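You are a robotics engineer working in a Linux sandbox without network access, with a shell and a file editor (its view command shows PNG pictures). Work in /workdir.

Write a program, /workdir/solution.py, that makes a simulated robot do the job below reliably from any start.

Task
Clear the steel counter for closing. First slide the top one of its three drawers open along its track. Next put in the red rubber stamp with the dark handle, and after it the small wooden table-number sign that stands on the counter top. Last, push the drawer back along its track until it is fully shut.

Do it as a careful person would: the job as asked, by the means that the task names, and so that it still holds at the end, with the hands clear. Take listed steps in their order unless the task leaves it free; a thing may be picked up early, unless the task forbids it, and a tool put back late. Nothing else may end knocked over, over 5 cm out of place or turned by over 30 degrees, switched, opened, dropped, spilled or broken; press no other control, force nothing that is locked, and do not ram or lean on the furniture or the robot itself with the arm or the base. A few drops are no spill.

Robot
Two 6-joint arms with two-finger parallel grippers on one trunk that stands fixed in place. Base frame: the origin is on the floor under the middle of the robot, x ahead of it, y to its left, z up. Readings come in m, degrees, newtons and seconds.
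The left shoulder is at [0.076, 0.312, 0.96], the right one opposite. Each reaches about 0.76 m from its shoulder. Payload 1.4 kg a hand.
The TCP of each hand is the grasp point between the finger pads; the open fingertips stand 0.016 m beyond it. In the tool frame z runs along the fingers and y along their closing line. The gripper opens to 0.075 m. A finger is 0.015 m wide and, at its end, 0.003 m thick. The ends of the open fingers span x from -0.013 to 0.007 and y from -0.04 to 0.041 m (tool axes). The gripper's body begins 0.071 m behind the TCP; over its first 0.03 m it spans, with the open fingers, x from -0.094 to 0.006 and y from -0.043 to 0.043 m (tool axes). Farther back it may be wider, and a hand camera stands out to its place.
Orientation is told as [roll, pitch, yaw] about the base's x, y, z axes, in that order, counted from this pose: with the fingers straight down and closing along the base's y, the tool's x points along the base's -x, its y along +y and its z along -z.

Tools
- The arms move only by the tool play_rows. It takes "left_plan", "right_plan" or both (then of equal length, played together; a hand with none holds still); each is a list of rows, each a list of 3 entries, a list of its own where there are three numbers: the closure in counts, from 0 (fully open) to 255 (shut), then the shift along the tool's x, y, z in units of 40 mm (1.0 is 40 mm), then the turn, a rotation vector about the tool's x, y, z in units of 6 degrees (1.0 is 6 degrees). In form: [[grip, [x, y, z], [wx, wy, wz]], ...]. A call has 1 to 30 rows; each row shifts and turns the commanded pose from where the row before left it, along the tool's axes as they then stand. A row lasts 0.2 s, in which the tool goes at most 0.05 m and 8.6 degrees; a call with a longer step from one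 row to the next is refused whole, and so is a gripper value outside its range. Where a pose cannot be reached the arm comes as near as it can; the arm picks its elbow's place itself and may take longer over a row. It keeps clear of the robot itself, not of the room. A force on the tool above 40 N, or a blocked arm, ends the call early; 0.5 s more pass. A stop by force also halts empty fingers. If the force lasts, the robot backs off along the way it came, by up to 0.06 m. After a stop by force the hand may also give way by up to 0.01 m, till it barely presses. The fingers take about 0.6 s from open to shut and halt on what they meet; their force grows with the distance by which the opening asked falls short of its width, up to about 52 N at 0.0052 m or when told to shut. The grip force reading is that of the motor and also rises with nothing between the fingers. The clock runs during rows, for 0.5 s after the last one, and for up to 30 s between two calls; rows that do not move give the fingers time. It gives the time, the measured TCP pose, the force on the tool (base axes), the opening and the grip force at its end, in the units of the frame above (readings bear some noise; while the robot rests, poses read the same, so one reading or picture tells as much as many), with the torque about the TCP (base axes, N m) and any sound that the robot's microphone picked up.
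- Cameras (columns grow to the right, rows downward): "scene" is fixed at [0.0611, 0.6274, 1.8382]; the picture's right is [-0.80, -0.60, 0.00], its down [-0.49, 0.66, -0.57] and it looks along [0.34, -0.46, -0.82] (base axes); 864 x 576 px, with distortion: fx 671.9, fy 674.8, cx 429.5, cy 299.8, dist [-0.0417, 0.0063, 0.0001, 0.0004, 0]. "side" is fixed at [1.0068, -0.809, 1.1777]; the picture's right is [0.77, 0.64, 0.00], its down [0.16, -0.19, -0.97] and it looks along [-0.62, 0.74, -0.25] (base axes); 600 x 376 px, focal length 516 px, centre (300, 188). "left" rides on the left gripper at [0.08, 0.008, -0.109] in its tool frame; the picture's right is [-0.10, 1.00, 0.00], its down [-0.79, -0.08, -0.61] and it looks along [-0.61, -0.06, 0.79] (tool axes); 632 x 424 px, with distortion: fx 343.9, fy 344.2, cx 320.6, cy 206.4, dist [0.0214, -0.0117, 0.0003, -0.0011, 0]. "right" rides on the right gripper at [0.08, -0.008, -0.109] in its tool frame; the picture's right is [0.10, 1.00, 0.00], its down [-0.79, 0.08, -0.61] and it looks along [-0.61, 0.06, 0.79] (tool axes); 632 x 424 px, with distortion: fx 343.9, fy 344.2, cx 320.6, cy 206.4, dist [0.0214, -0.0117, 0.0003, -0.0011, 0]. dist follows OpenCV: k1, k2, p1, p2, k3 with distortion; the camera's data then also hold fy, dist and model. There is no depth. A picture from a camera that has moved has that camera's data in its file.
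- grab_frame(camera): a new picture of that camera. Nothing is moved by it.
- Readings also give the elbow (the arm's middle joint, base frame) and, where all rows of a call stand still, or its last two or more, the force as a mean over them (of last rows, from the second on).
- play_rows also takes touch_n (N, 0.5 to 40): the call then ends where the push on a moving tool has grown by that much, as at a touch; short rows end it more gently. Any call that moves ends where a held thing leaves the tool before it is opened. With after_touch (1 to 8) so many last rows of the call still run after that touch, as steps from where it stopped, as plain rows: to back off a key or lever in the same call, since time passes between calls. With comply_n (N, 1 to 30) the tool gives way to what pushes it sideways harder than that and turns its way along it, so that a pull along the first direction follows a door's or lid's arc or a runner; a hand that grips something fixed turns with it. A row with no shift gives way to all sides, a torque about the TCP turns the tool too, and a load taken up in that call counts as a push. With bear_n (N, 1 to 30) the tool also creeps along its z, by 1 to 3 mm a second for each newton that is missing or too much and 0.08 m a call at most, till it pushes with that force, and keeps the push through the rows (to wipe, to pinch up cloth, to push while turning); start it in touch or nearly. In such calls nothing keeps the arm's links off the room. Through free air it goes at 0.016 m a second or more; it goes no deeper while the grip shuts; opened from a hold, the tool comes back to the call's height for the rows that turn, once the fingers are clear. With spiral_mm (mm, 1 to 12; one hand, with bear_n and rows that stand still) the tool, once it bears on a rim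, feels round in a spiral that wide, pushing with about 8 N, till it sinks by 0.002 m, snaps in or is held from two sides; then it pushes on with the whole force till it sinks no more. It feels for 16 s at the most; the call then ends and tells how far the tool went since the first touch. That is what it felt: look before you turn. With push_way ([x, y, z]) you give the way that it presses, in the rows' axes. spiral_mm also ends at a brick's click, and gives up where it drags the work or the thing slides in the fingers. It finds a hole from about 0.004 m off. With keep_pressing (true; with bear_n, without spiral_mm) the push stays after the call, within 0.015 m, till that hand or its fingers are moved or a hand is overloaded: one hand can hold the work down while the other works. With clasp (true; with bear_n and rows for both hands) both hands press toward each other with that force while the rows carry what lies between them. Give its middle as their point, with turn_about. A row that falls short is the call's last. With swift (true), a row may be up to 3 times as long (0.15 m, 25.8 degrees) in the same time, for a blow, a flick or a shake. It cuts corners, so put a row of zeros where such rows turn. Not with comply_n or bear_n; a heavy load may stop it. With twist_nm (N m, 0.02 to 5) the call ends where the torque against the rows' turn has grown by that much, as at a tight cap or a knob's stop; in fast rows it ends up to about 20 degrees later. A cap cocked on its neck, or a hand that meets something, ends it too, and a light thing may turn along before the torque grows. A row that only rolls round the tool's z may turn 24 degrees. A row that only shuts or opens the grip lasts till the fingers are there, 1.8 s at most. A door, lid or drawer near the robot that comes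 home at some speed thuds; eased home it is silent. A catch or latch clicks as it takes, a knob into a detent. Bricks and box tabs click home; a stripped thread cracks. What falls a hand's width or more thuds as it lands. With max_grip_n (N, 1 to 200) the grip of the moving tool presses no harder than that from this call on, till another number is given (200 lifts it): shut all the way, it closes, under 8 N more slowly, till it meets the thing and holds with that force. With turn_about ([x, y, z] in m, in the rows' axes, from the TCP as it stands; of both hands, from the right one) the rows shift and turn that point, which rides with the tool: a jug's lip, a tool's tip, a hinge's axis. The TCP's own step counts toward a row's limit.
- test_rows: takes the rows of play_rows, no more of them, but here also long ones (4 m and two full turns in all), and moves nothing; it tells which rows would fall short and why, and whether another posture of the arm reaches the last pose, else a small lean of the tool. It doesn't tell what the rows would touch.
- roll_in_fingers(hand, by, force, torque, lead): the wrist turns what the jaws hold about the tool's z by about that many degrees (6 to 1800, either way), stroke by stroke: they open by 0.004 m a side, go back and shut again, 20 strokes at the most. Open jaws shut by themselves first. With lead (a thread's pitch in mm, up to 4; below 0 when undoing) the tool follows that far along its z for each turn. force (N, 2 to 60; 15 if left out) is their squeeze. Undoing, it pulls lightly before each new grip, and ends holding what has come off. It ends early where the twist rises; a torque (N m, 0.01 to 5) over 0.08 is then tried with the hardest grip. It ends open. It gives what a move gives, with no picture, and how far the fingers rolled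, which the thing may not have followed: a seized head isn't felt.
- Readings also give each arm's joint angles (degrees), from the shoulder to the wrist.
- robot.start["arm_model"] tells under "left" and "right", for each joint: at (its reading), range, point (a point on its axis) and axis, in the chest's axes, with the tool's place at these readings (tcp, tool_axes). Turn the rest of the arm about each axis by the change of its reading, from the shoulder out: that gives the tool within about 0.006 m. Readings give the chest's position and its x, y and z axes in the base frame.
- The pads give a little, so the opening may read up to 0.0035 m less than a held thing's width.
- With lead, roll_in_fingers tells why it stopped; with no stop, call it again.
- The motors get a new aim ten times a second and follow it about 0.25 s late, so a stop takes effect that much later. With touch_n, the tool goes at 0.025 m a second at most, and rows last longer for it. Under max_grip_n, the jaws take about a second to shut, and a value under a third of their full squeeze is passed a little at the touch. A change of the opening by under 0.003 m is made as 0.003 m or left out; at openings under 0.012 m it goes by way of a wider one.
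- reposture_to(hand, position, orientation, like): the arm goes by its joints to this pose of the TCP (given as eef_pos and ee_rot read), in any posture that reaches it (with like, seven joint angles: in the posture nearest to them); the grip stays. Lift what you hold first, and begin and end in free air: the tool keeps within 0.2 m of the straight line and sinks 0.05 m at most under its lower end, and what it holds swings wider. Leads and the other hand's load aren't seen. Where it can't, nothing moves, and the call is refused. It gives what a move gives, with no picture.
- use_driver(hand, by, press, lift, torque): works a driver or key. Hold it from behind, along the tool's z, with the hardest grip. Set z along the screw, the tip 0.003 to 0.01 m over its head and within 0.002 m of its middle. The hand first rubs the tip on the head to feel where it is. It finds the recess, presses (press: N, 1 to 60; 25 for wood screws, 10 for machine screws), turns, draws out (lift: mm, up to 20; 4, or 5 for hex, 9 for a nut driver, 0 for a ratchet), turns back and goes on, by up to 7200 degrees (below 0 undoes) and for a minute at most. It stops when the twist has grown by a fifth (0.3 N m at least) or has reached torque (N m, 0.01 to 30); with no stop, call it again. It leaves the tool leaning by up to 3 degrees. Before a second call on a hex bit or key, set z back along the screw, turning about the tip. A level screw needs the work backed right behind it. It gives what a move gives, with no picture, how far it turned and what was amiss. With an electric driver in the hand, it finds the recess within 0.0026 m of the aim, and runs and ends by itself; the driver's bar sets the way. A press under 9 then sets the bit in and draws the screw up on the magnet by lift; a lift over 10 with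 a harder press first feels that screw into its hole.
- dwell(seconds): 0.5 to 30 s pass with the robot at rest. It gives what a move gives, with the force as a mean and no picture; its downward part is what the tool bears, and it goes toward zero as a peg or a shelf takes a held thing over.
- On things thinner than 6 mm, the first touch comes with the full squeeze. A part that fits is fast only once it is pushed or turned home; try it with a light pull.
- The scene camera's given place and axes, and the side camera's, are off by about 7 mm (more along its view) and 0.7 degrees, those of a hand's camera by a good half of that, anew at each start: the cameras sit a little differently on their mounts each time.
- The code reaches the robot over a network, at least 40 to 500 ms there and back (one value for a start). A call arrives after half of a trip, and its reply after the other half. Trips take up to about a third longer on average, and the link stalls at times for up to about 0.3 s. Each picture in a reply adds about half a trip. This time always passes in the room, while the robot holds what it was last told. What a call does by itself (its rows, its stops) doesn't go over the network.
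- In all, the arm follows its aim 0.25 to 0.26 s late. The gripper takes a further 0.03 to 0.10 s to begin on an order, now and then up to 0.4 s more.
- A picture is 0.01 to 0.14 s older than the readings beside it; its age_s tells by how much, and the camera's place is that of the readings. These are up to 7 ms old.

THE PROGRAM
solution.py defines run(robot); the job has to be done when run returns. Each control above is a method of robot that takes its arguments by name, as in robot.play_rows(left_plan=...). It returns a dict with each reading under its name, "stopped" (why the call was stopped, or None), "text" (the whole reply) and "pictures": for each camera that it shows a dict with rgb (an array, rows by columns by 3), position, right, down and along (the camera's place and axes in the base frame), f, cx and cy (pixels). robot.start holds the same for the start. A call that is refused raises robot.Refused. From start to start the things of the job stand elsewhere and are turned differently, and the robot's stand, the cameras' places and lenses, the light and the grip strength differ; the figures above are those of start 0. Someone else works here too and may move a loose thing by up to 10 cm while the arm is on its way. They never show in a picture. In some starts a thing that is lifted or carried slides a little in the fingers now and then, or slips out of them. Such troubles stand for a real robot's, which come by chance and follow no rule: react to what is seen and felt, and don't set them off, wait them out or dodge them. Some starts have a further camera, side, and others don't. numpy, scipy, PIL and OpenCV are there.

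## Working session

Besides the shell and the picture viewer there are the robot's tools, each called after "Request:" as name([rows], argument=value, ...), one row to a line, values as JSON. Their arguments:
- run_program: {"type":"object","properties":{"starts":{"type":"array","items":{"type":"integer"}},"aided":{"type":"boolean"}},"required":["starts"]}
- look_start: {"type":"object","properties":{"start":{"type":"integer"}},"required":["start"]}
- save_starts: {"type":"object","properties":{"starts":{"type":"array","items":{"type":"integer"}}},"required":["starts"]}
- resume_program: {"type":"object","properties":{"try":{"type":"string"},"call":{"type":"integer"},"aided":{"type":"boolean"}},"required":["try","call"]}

Start 0 reads:
time: 0.0
left_eef_pos: [0.2365, 0.4637, 1.0346]
left_ee_rot: [0.7, 0.1, 0.3]
left_ft_force: [-0.3, -0.1, 0.7]
left_wrist_torque: [0.02, 0.0, -0.01]
left_opening: 0.0749
left_grasp_force: 0.1
left_joint angles: [-36.2, 1.3, 0.0, 90.7, 87.6, 90.6, -36.0]
left_elbow: [0.0812, 0.315, 1.2241]
right_eef_pos: [0.3961, -0.303, 0.8842]
right_ee_rot: [-0.4, 0.2, 0.0]
right_ft_force: [-0.5, 0.8, -0.1]
right_wrist_torque: [-0.03, -0.02, 0.03]
right_opening: 0.0749
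right_grasp_force: 0.2
right_joint angles: [-0.3, 26.8, 0.0, 93.4, 60.0, 90.4, -0.3]
right_elbow: [0.1992, -0.3007, 1.1961]
chest position: [-0.0001, 0.0, 0.96]
chest axes: [[1.0, 0.0, 0.0], [0.0, 1.0, 0.0], [0.0, 0.0, 1.0]]
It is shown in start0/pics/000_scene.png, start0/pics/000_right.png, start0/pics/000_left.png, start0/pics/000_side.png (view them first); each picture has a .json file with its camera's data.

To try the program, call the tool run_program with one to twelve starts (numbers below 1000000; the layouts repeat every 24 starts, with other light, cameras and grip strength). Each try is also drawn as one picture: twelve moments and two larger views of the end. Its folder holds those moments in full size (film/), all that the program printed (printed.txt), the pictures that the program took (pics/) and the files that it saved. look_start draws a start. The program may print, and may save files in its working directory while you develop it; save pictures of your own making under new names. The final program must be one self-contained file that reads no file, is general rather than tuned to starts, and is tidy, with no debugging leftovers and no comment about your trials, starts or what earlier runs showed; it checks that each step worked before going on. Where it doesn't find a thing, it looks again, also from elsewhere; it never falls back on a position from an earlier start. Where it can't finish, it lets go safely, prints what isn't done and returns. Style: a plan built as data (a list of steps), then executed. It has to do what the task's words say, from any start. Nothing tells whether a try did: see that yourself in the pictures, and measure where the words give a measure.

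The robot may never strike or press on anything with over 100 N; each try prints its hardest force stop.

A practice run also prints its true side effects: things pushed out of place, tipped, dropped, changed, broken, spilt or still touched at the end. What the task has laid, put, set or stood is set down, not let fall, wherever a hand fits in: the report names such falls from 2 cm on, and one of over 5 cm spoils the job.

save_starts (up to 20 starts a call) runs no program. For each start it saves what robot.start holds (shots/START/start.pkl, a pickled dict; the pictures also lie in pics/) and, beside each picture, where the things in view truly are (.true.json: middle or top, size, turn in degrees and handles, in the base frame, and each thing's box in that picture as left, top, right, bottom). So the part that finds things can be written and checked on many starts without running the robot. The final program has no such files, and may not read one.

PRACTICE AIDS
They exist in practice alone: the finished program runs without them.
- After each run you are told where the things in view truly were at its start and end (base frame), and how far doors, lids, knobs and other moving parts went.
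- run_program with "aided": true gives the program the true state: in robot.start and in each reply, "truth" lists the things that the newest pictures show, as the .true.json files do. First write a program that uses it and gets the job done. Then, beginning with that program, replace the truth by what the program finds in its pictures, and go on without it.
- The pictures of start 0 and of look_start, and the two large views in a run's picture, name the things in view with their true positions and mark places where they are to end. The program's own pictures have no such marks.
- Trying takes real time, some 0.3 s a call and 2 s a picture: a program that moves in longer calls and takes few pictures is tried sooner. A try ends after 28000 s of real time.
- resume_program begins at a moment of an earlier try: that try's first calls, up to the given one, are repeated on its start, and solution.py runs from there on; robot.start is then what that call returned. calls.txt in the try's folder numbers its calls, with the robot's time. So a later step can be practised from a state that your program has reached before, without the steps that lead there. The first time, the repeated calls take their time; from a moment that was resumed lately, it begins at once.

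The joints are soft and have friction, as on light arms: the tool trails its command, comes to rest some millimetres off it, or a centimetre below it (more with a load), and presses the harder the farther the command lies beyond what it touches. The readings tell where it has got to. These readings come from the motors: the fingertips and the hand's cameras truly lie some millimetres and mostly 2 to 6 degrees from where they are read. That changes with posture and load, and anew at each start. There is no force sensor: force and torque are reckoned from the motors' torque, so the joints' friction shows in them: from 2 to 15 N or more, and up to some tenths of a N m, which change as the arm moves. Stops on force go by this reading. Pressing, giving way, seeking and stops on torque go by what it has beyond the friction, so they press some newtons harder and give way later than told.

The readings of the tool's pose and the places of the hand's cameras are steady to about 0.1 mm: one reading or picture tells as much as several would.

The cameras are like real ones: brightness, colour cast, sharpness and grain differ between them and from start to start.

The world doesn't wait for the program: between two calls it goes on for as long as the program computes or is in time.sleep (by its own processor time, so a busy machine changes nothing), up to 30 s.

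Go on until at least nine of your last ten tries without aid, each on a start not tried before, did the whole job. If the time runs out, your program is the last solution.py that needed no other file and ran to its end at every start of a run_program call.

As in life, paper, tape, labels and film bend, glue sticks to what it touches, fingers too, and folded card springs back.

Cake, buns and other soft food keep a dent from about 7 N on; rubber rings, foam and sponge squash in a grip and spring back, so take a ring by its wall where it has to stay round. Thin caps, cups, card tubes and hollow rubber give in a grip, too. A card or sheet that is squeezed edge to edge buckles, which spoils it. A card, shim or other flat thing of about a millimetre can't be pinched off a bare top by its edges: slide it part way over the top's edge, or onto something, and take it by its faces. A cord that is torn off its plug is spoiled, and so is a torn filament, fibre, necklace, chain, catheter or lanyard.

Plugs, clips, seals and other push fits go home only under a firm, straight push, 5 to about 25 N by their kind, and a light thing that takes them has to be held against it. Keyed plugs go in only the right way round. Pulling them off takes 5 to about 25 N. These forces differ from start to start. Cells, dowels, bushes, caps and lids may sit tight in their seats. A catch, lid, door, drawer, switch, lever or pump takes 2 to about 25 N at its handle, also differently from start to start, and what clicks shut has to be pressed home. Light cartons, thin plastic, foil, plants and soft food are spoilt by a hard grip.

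```bash
cd /workdir; ls -laR . | head -50; cat start0/pics/*.json; nproc; free -g; python3 -c "import cv2, numpy, scipy; print(cv2.__version__, numpy.__version__, scipy.__version__)"
```

```text
.:
total 16
drwxr-xr-x  4 agent agent 4096 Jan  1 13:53 .
drwxr-xr-x 22 root  root  4096 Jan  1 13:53 ..
drwxr-xr-x  2 agent agent 4096 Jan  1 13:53 pics
drwxr-xr-x  3 agent agent 4096 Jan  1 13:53 start0

./pics:
total 8
drwxr-xr-x 2 agent agent 4096 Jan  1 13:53 .
drwxr-xr-x 4 agent agent 4096 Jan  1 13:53 ..

./start0:
total 12
drwxr-xr-x 3 agent agent 4096 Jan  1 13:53 .
drwxr-xr-x 4 agent agent 4096 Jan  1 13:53 ..
drwxr-xr-x 2 agent agent 4096 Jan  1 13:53 pics

./start0/pics:
total 1732
drwxr-xr-x 2 agent agent   4096 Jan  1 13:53 .
drwxr-xr-x 3 agent agent   4096 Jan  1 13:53 ..
-rw-r--r-- 1 agent agent    278 Jan  1  1970 000_left.json
-rw-r--r-- 1 agent agent 284375 Jan  1  1970 000_left.png
-rw-r--r-- 1 agent agent    278 Jan  1  1970 000_right.json
-rw-r--r-- 1 agent agent 421815 Jan  1  1970 000_right.png
-rw-r--r-- 1 agent agent    277 Jan  1  1970 000_scene.json
-rw-r--r-- 1 agent agent 682095 Jan  1  1970 000_scene.png
-rw-r--r-- 1 agent agent    195 Jan  1  1970 000_side.json
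-rw-r--r-- 1 agent agent 353828 Jan  1  1970 000_side.png
{"position": [0.1562, 0.4703, 1.1441], "right": [0.0933, 0.9956, 0.0116], "down": [0.7883, -0.0809, 0.6099], "along": [0.6081, -0.0478, -0.7924], "f": 343.9, "cx": 320.6, "cy": 206.4, "fy": 344.2, "dist": [0.0214, -0.0117, 0.0003, -0.0011, 0], "model": "radial", "age_s": 0.102}{"position": [0.316, -0.3094, 0.9944], "right": [-0.0976, 0.9952, -0.0061], "down": [0.7891, 0.0811, 0.6088], "along": [0.6065, 0.0546, -0.7933], "f": 343.9, "cx": 320.6, "cy": 206.4, "fy": 344.2, "dist": [0.0214, -0.0117, 0.0003, -0.0011, 0], "model": "radial", "age_s": 0.104}{"position": [0.0611, 0.6274, 1.8382], "right": [-0.8027, -0.5963, 0.0], "down": [-0.4889, 0.6581, -0.5727], "along": [0.3415, -0.4597, -0.8198], "f": 671.9, "cx": 429.5, "cy": 299.8, "fy": 674.8, "dist": [-0.0417, 0.0063, 0.0001, 0.0004, 0], "model": "radial", "age_s": 0.122}{"position": [1.0068, -0.809, 1.1777], "right": [0.766, 0.6429, 0.0], "down": [0.1603, -0.191, -0.9684], "along": [-0.6226, 0.7417, -0.2494], "f": 516.5, "cx": 300.0, "cy": 188.0, "age_s": 0.133}2
               total        used        free      shared  buff/cache   available
Mem:               3           0           3           0           0           3
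Swap:              0           0           0
4.12.0 2.3.5 1.16.1
```

View /workdir/start0/pics/000_scene.png

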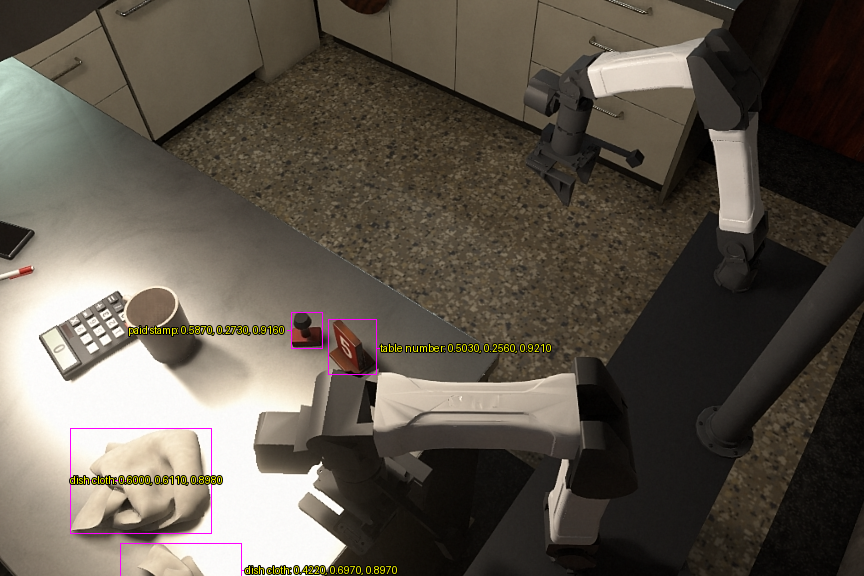

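View /workdir/start0/pics/000_right.png

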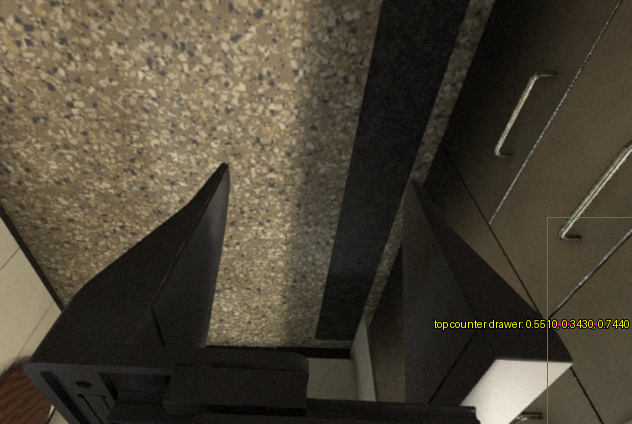

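View /workdir/start0/pics/000_left.png

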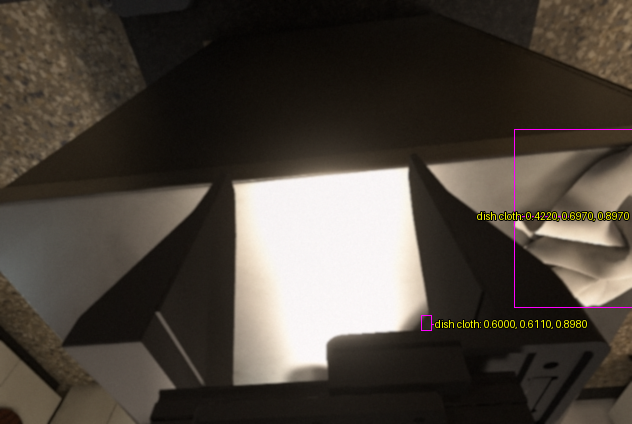

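View /workdir/start0/pics/000_side.png

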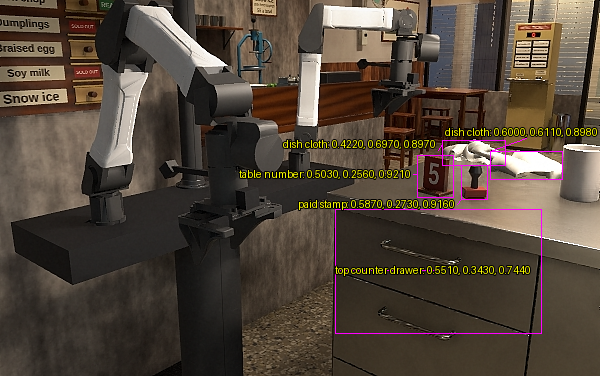

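Request:
save_starts(starts=[0,1,2,3,4,5,6,7,8,9,10,11,12,13,14,15,16,17,18,19])

```text
shots/0: start.pkl, pics/000_scene.true.json, pics/000_right.true.json, pics/000_left.true.json, pics/000_side.true.json
shots/1: start.pkl, pics/000_scene.true.json, pics/000_right.true.json, pics/000_left.true.json, pics/000_side.true.json
shots/2: start.pkl, pics/000_scene.true.json, pics/000_right.true.json, pics/000_left.true.json, pics/000_side.true.json
shots/3: start.pkl, pics/000_scene.true.json, pics/000_right.true.json, pics/000_left.true.json, pics/000_side.true.json
shots/4: start.pkl, pics/000_scene.true.json, pics/000_right.true.json, pics/000_left.true.json, pics/000_side.true.json
shots/5: start.pkl, pics/000_scene.true.json, pics/000_right.true.json, pics/000_left.true.json, pics/000_side.true.json
shots/6: start.pkl, pics/000_scene.true.json, pics/000_right.true.json, pics/000_left.true.json, pics/000_side.true.json
shots/7: start.pkl, pics/000_scene.true.json, pics/000_right.true.json, pics/000_left.true.json, pics/000_side.true.json
shots/8: start.pkl, pics/000_scene.true.json, pics/000_right.true.json, pics/000_left.true.json, pics/000_side.true.json
shots/9: start.pkl, pics/000_scene.true.json, pics/000_right.true.json, pics/000_left.true.json, pics/000_side.true.json
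shots/10: start.pkl, pics/000_scene.true.json, pics/000_right.true.json, pics/000_left.true.json, pics/000_side.true.json
shots/11: start.pkl, pics/000_scene.true.json, pics/000_right.true.json, pics/000_left.true.json, pics/000_side.true.json
shots/12: start.pkl, pics/000_scene.true.json, pics/000_right.true.json, pics/000_left.true.json, pics/000_side.true.json
shots/13: start.pkl, pics/000_scene.true.json, pics/000_right.true.json, pics/000_left.true.json, pics/000_side.true.json
shots/14: start.pkl, pics/000_scene.true.json, pics/000_right.true.json, pics/000_left.true.json, pics/000_side.true.json
shots/15: start.pkl, pics/000_scene.true.json, pics/000_right.true.json, pics/000_left.true.json, pics/000_side.true.json
shots/16: start.pkl, pics/000_scene.true.json, pics/000_right.true.json, pics/000_left.true.json, pics/000_side.true.json
shots/17: start.pkl, pics/000_scene.true.json, pics/000_right.true.json, pics/000_left.true.json, pics/000_side.true.json
shots/18: start.pkl, pics/000_scene.true.json, pics/000_right.true.json, pics/000_left.true.json, pics/000_side.true.json
shots/19: start.pkl, pics/000_scene.true.json, pics/000_right.true.json, pics/000_left.true.json, pics/000_side.true.json
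```

Request:
save_starts(starts=[20,21,22,23,24,25,26,27,28,29,30,31,32,33,34,35,36,37,38,39])

```text
shots/20: start.pkl, pics/000_scene.true.json, pics/000_right.true.json, pics/000_left.true.json, pics/000_side.true.json
shots/21: start.pkl, pics/000_scene.true.json, pics/000_right.true.json, pics/000_left.true.json, pics/000_side.true.json
shots/22: start.pkl, pics/000_scene.true.json, pics/000_right.true.json, pics/000_left.true.json, pics/000_side.true.json
shots/23: start.pkl, pics/000_scene.true.json, pics/000_right.true.json, pics/000_left.true.json, pics/000_side.true.json
shots/24: start.pkl, pics/000_scene.true.json, pics/000_right.true.json, pics/000_left.true.json, pics/000_side.true.json
shots/25: start.pkl, pics/000_scene.true.json, pics/000_right.true.json, pics/000_left.true.json, pics/000_side.true.json
shots/26: start.pkl, pics/000_scene.true.json, pics/000_right.true.json, pics/000_left.true.json, pics/000_side.true.json
shots/27: start.pkl, pics/000_scene.true.json, pics/000_right.true.json, pics/000_left.true.json, pics/000_side.true.json
shots/28: start.pkl, pics/000_scene.true.json, pics/000_right.true.json, pics/000_left.true.json, pics/000_side.true.json
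shots/29: start.pkl, pics/000_scene.true.json, pics/000_right.true.json, pics/000_left.true.json, pics/000_side.true.json
shots/30: start.pkl, pics/000_scene.true.json, pics/000_right.true.json, pics/000_left.true.json, pics/000_side.true.json
shots/31: start.pkl, pics/000_scene.true.json, pics/000_right.true.json, pics/000_left.true.json, pics/000_side.true.json
shots/32: start.pkl, pics/000_scene.true.json, pics/000_right.true.json, pics/000_left.true.json, pics/000_side.true.json
shots/33: start.pkl, pics/000_scene.true.json, pics/000_right.true.json, pics/000_left.true.json, pics/000_side.true.json
shots/34: start.pkl, pics/000_scene.true.json, pics/000_right.true.json, pics/000_left.true.json, pics/000_side.true.json
shots/35: start.pkl, pics/000_scene.true.json, pics/000_right.true.json, pics/000_left.true.json, pics/000_side.true.json
shots/36: start.pkl, pics/000_scene.true.json, pics/000_right.true.json, pics/000_left.true.json, pics/000_side.true.json
shots/37: start.pkl, pics/000_scene.true.json, pics/000_right.true.json, pics/000_left.true.json, pics/000_side.true.json
shots/38: start.pkl, pics/000_scene.true.json, pics/000_right.true.json, pics/000_left.true.json, pics/000_side.true.json
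shots/39: start.pkl, pics/000_scene.true.json, pics/000_right.true.json, pics/000_left.true.json, pics/000_side.true.json
```

```bash
cd /workdir; ls shots/0 shots/0/pics; cat shots/0/pics/*.true.json; python3 -c "
import pickle
s=pickle.load(open('shots/0/start.pkl','rb'))
for k,v in s.items():
    if k=='pictures':
        for c,p in v.items(): print(c,{a:(b if a!='rgb' else b.shape) for a,b in p.items()})
    else: print(k,repr(v))
"
```

```text
shots/0:
pics
start.pkl

shots/0/pics:
000_left.json
000_left.png
000_left.true.json
000_right.json
000_right.png
000_right.true.json
000_scene.json
000_scene.png
000_scene.true.json
000_side.json
000_side.png
000_side.true.json
{"time_s": 0.0, "things": [{"name": "top counter drawer", "centre": [0.551, 0.343, 0.744], "handles": [[0.551, 0.083, 0.795]], "moves": "slides", "axis": [0.0, -1.0, 0.0], "now": 0.0, "shut_open": [0.0, 0.46]}, {"name": "paid stamp", "centre": [0.587, 0.273, 0.916], "size": [0.048, 0.03, 0.072], "yaw": 39.0, "tilt": 0, "foot_top_z": [0.88, 0.952]}, {"name": "table number", "centre": [0.503, 0.256, 0.921], "size": [0.064, 0.05, 0.083], "yaw": -12.0, "tilt": 0, "foot_top_z": [0.88, 0.963]}, {"name": "dish cloth", "centre": [0.422, 0.697, 0.897], "corners": [[0.365, 0.642, 0.909], [0.526, 0.653, 0.894], [0.523, 0.757, 0.881], [0.3, 0.736, 0.89]], "top_z": 0.937, "own_corners": [[0.524, 0.687, 0.891], [0.406, 0.666, 0.881], [0.311, 0.737, 0.881], [0.523, 0.757, 0.881]], "lies_open": 0.34, "box": [514, 129, 649, 307]}, {"name": "dish cloth", "centre": [0.6, 0.611, 0.898], "corners": [[0.606, 0.503, 0.895], [0.701, 0.594, 0.896], [0.645, 0.714, 0.881], [0.506, 0.582, 0.881]], "top_z": 0.936, "own_corners": [[0.645, 0.714, 0.881], [0.601, 0.642, 0.881], [0.609, 0.571, 0.881], [0.69, 0.599, 0.881]], "lies_open":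 0.27, "box": [421, 315, 431, 330]}]}{"time_s": 0.0, "things": [{"name": "top counter drawer", "centre": [0.551, 0.343, 0.744], "handles": [[0.551, 0.083, 0.795]], "moves": "slides", "axis": [0.0, -1.0, 0.0], "now": 0.0, "shut_open": [0.0, 0.46], "box": [547, 217, 649, 426]}, {"name": "paid stamp", "centre": [0.587, 0.273, 0.916], "size": [0.048, 0.03, 0.072], "yaw": 39.0, "tilt": 0, "foot_top_z": [0.88, 0.952]}, {"name": "table number", "centre": [0.503, 0.256, 0.921], "size": [0.064, 0.05, 0.083], "yaw": -12.0, "tilt": 0, "foot_top_z": [0.88, 0.963]}, {"name": "dish cloth", "centre": [0.422, 0.697, 0.897], "corners": [[0.365, 0.642, 0.909], [0.526, 0.653, 0.894], [0.523, 0.757, 0.881], [0.3, 0.736, 0.89]], "top_z": 0.937, "own_corners": [[0.524, 0.687, 0.891], [0.406, 0.666, 0.881], [0.311, 0.737, 0.881], [0.523, 0.757, 0.881]], "lies_open": 0.34}, {"name": "dish cloth", "centre": [0.6, 0.611, 0.898], "corners": [[0.606, 0.503, 0.895], [0.701, 0.594, 0.896], [0.645, 0.714, 0.881], [0.506, 0.582, 0.881]], "top_z": 0.936, "own_corners": [[0.645, 0.714, 0.881], [0.601, 0.642, 0.881], [0.609, 0.571, 0.881], [0.69, 0.599, 0.881]], "lies_open": 0.27}]}{"time_s": 0.0, "things": [{"name": "top counter drawer", "centre": [0.551, 0.343, 0.744], "handles": [[0.551, 0.083, 0.795]], "moves": "slides", "axis": [0.0, -1.0, 0.0], "now": 0.0, "shut_open": [0.0, 0.46]}, {"name": "paid stamp", "centre": [0.587, 0.273, 0.916], "size": [0.048, 0.03, 0.072], "yaw": 39.0, "tilt": 0, "foot_top_z": [0.88, 0.952], "box": [291, 312, 322, 348]}, {"name": "table number", "centre": [0.503, 0.256, 0.921], "size": [0.064, 0.05, 0.083], "yaw": -12.0, "tilt": 0, "foot_top_z": [0.88, 0.963], "box": [328, 319, 376, 374]}, {"name": "dish cloth", "centre": [0.422, 0.697, 0.897], "corners": [[0.365, 0.642,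 0.909], [0.526, 0.653, 0.894], [0.523, 0.757, 0.881], [0.3, 0.736, 0.89]], "top_z": 0.937, "own_corners": [[0.524, 0.687, 0.891], [0.406, 0.666, 0.881], [0.311, 0.737, 0.881], [0.523, 0.757, 0.881]], "lies_open": 0.34, "box": [120, 543, 241, 604]}, {"name": "dish cloth", "centre": [0.6, 0.611, 0.898], "corners": [[0.606, 0.503, 0.895], [0.701, 0.594, 0.896], [0.645, 0.714, 0.881], [0.506, 0.582, 0.881]], "top_z": 0.936, "own_corners": [[0.645, 0.714, 0.881], [0.601, 0.642, 0.881], [0.609, 0.571, 0.881], [0.69, 0.599, 0.881]], "lies_open": 0.27, "box": [70, 428, 211, 533]}]}{"time_s": 0.0, "things": [{"name": "top counter drawer", "centre": [0.551, 0.343, 0.744], "handles": [[0.551, 0.083, 0.795]], "moves": "slides", "axis": [0.0, -1.0, 0.0], "now": 0.0, "shut_open": [0.0, 0.46], "box": [335, 209, 541, 333]}, {"name": "paid stamp", "centre": [0.587, 0.273, 0.916], "size": [0.048, 0.03, 0.072], "yaw": 39.0, "tilt": 0, "foot_top_z": [0.88, 0.952], "box": [461, 165, 487, 199]}, {"name": "table number", "centre": [0.503, 0.256, 0.921], "size": [0.064, 0.05, 0.083], "yaw": -12.0, "tilt": 0, "foot_top_z": [0.88, 0.963], "box": [417, 155, 453, 197]}, {"name": "dish cloth", "centre": [0.422, 0.697, 0.897], "corners": [[0.365, 0.642, 0.909], [0.526, 0.653, 0.894], [0.523, 0.757, 0.881], [0.3, 0.736, 0.89]], "top_z": 0.937, "own_corners": [[0.524, 0.687, 0.891], [0.406, 0.666, 0.881], [0.311, 0.737, 0.881], [0.523, 0.757, 0.881]], "lies_open": 0.34, "box": [442, 140, 505, 165]}, {"name": "dish cloth", "centre": [0.6, 0.611, 0.898], "corners": [[0.606, 0.503, 0.895], [0.701, 0.594, 0.896], [0.645, 0.714, 0.881], [0.506, 0.582, 0.881]], "top_z": 0.936, "own_corners": [[0.645, 0.714, 0.881], [0.601, 0.642, 0.881], [0.609, 0.571, 0.881], [0.69, 0.599, 0.881]], "lies_open": 0.27, "box":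 [490, 151, 562, 179]}]}stopped None
text 'time: 0.0\nleft_eef_pos: [0.2365, 0.4637, 1.0346]\nleft_ee_rot: [0.7, 0.1, 0.3]\nleft_ft_force: [-0.3, -0.1, 0.7]\nleft_wrist_torque: [0.02, 0.0, -0.01]\nleft_opening: 0.0749\nleft_grasp_force: 0.1\nleft_joint angles: [-36.2, 1.3, 0.0, 90.7, 87.6, 90.6, -36.0]\nleft_elbow: [0.0812, 0.315, 1.2241]\nright_eef_pos: [0.3961, -0.303, 0.8842]\nright_ee_rot: [-0.4, 0.2, 0.0]\nright_ft_force: [-0.5, 0.8, -0.1]\nright_wrist_torque: [-0.03, -0.02, 0.03]\nright_opening: 0.0749\nright_grasp_force: 0.2\nright_joint angles: [-0.3, 26.8, 0.0, 93.4, 60.0, 90.4, -0.3]\nright_elbow: [0.1992, -0.3007, 1.1961]\nchest position: [-0.0001, 0.0, 0.96]\nchest axes: [[1.0, 0.0, 0.0], [0.0, 1.0, 0.0], [0.0, 0.0, 1.0]]'
time 0.0
left_eef_pos [0.2365, 0.4637, 1.0346]
left_ee_rot [0.7, 0.1, 0.3]
left_ft_force [-0.3, -0.1, 0.7]
left_wrist_torque [0.02, 0.0, -0.01]
left_opening 0.0749
left_grasp_force 0.1
left_joint angles [-36.2, 1.3, 0.0, 90.7, 87.6, 90.6, -36.0]
left_elbow [0.0812, 0.315, 1.2241]
right_eef_pos [0.3961, -0.303, 0.8842]
right_ee_rot [-0.4, 0.2, 0.0]
right_ft_force [-0.5, 0.8, -0.1]
right_wrist_torque [-0.03, -0.02, 0.03]
right_opening 0.0749
right_grasp_force 0.2
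right_joint angles [-0.3, 26.8, 0.0, 93.4, 60.0, 90.4, -0.3]
right_elbow [0.1992, -0.3007, 1.1961]
chest position [-0.0001, 0.0, 0.96]
chest axes [[1.0, 0.0, 0.0], [0.0, 1.0, 0.0], [0.0, 0.0, 1.0]]
scene {'position': array([0.0611, 0.6274, 1.8382]), 'right': array([-0.8027, -0.5963,  0.    ]), 'down': array([-0.4889,  0.6581, -0.5727]), 'along': array([ 0.3415, -0.4597, -0.8198]), 'f': 671.9, 'cx': 429.5, 'cy': 299.8, 'fy': 674.8, 'dist': array([-0.0417,  0.0063,  0.0001,  0.0004,  0.    ]), 'model': 'radial', 'age_s': 0.122, 'rgb': (576, 864, 3)}
right {'position': array([ 0.316 , -0.3094,  0.9944]), 'right': array([-0.0976,  0.9952, -0.0061]), 'down': array([0.7891, 0.0811, 0.6088]), 'along': array([ 0.6065,  0.0546, -0.7933]), 'f': 343.9, 'cx': 320.6, 'cy': 206.4, 'fy': 344.2, 'dist': array([ 0.0214, -0.0117,  0.0003, -0.0011,  0.    ]), 'model': 'radial', 'age_s': 0.104, 'rgb': (424, 632, 3)}
left {'position': array([0.1562, 0.4703, 1.1441]), 'right': array([0.0933, 0.9956, 0.0116]), 'down': array([ 0.7883, -0.0809,  0.6099]), 'along': array([ 0.6081, -0.0478, -0.7924]), 'f': 343.9, 'cx': 320.6, 'cy': 206.4, 'fy': 344.2, 'dist': array([ 0.0214, -0.0117,  0.0003, -0.0011,  0.    ]), 'model': 'radial', 'age_s': 0.102, 'rgb': (424, 632, 3)}
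side {'position': array([ 1.0068, -0.809 ,  1.1777]), 'right': array([0.766 , 0.6429, 0.    ]), 'down': array([ 0.1603, -0.191 , -0.9684]), 'along': array([-0.6226,  0.7417, -0.2494]), 'f': 516.5, 'cx': 300.0, 'cy': 188.0, 'age_s': 0.133, 'rgb': (376, 600, 3)}
arm_model {'left': {'at': [-36.24, 1.34, 0.0, 90.75, 87.56, 90.56, -35.97], 'range': [[-148.0, 173.0], [-88.0, 118.0], [0.0, 0.0], [2.0, 175.0], [-88.0, 88.0], [2.0, 178.0], [-118.0, 118.0]], 'point': [[0.06, 0.3, -0.0409], [0.0761, 0.3118, 0.0], [0.0761, 0.3118, 0.0], [0.0811, 0.3155, 0.2639], [0.2804, 0.4615, 0.3149], [0.3126, 0.4851, 0.2412], [0.2807, 0.4622, 0.2057]], 'axis': [[0.0, 0.0, -1.0], [-0.5912, 0.8066, 0.0], [0.0, 0.0, 0.0], [-0.5912, 0.8066, 0.0], [-0.5912, 0.8066, 0.0], [0.8065, 0.5911, 0.006], [0.0009, -0.0115, 0.9999]], 'slides': [False, False, False, False, False, False, False], 'tcp': [0.2366, 0.4635, 0.0747], 'tool_axes': [[-1.0, -0.0047, 0.0009], [-0.0047, 0.9999, 0.0115], [-0.0009, 0.0115, -0.9999]]}, 'right': {'at': [-0.25, 26.8, 0.0, 93.35, 60.03, 90.4, -0.27], 'range': [[-148.0, 173.0], [-88.0, 118.0], [0.0, 0.0], [2.0, 175.0], [-88.0, 88.0], [2.0, 178.0], [-118.0, 118.0]], 'point': [[0.06, -0.3, -0.0409], [0.08, -0.3001, 0.0], [0.08, -0.3001, 0.0], [0.199, -0.3006, 0.2357], [0.441, -0.3017, 0.1645], [0.4803, -0.3019, 0.0904], [0.4407, -0.3019, 0.0552]], 'axis': [[0.0, 0.0, 1.0], [0.0044, 1.0, 0.0], [0.0, 0.0, 0.0], [0.0044, 1.0, 0.0], [0.0044, 1.0, 0.0], [-1.0, 0.0044, 0.0032], [-0.0032, -0.0071, -1.0]], 'slides': [False, False, False, False, False, False, False], 'tcp': [0.3962, -0.3029, -0.0757], 'tool_axes': [[-1.0, -0.0003, 0.0032], [-0.0003, 1.0, -0.0071], [-0.0032, -0.0071, -1.0]]}}
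```

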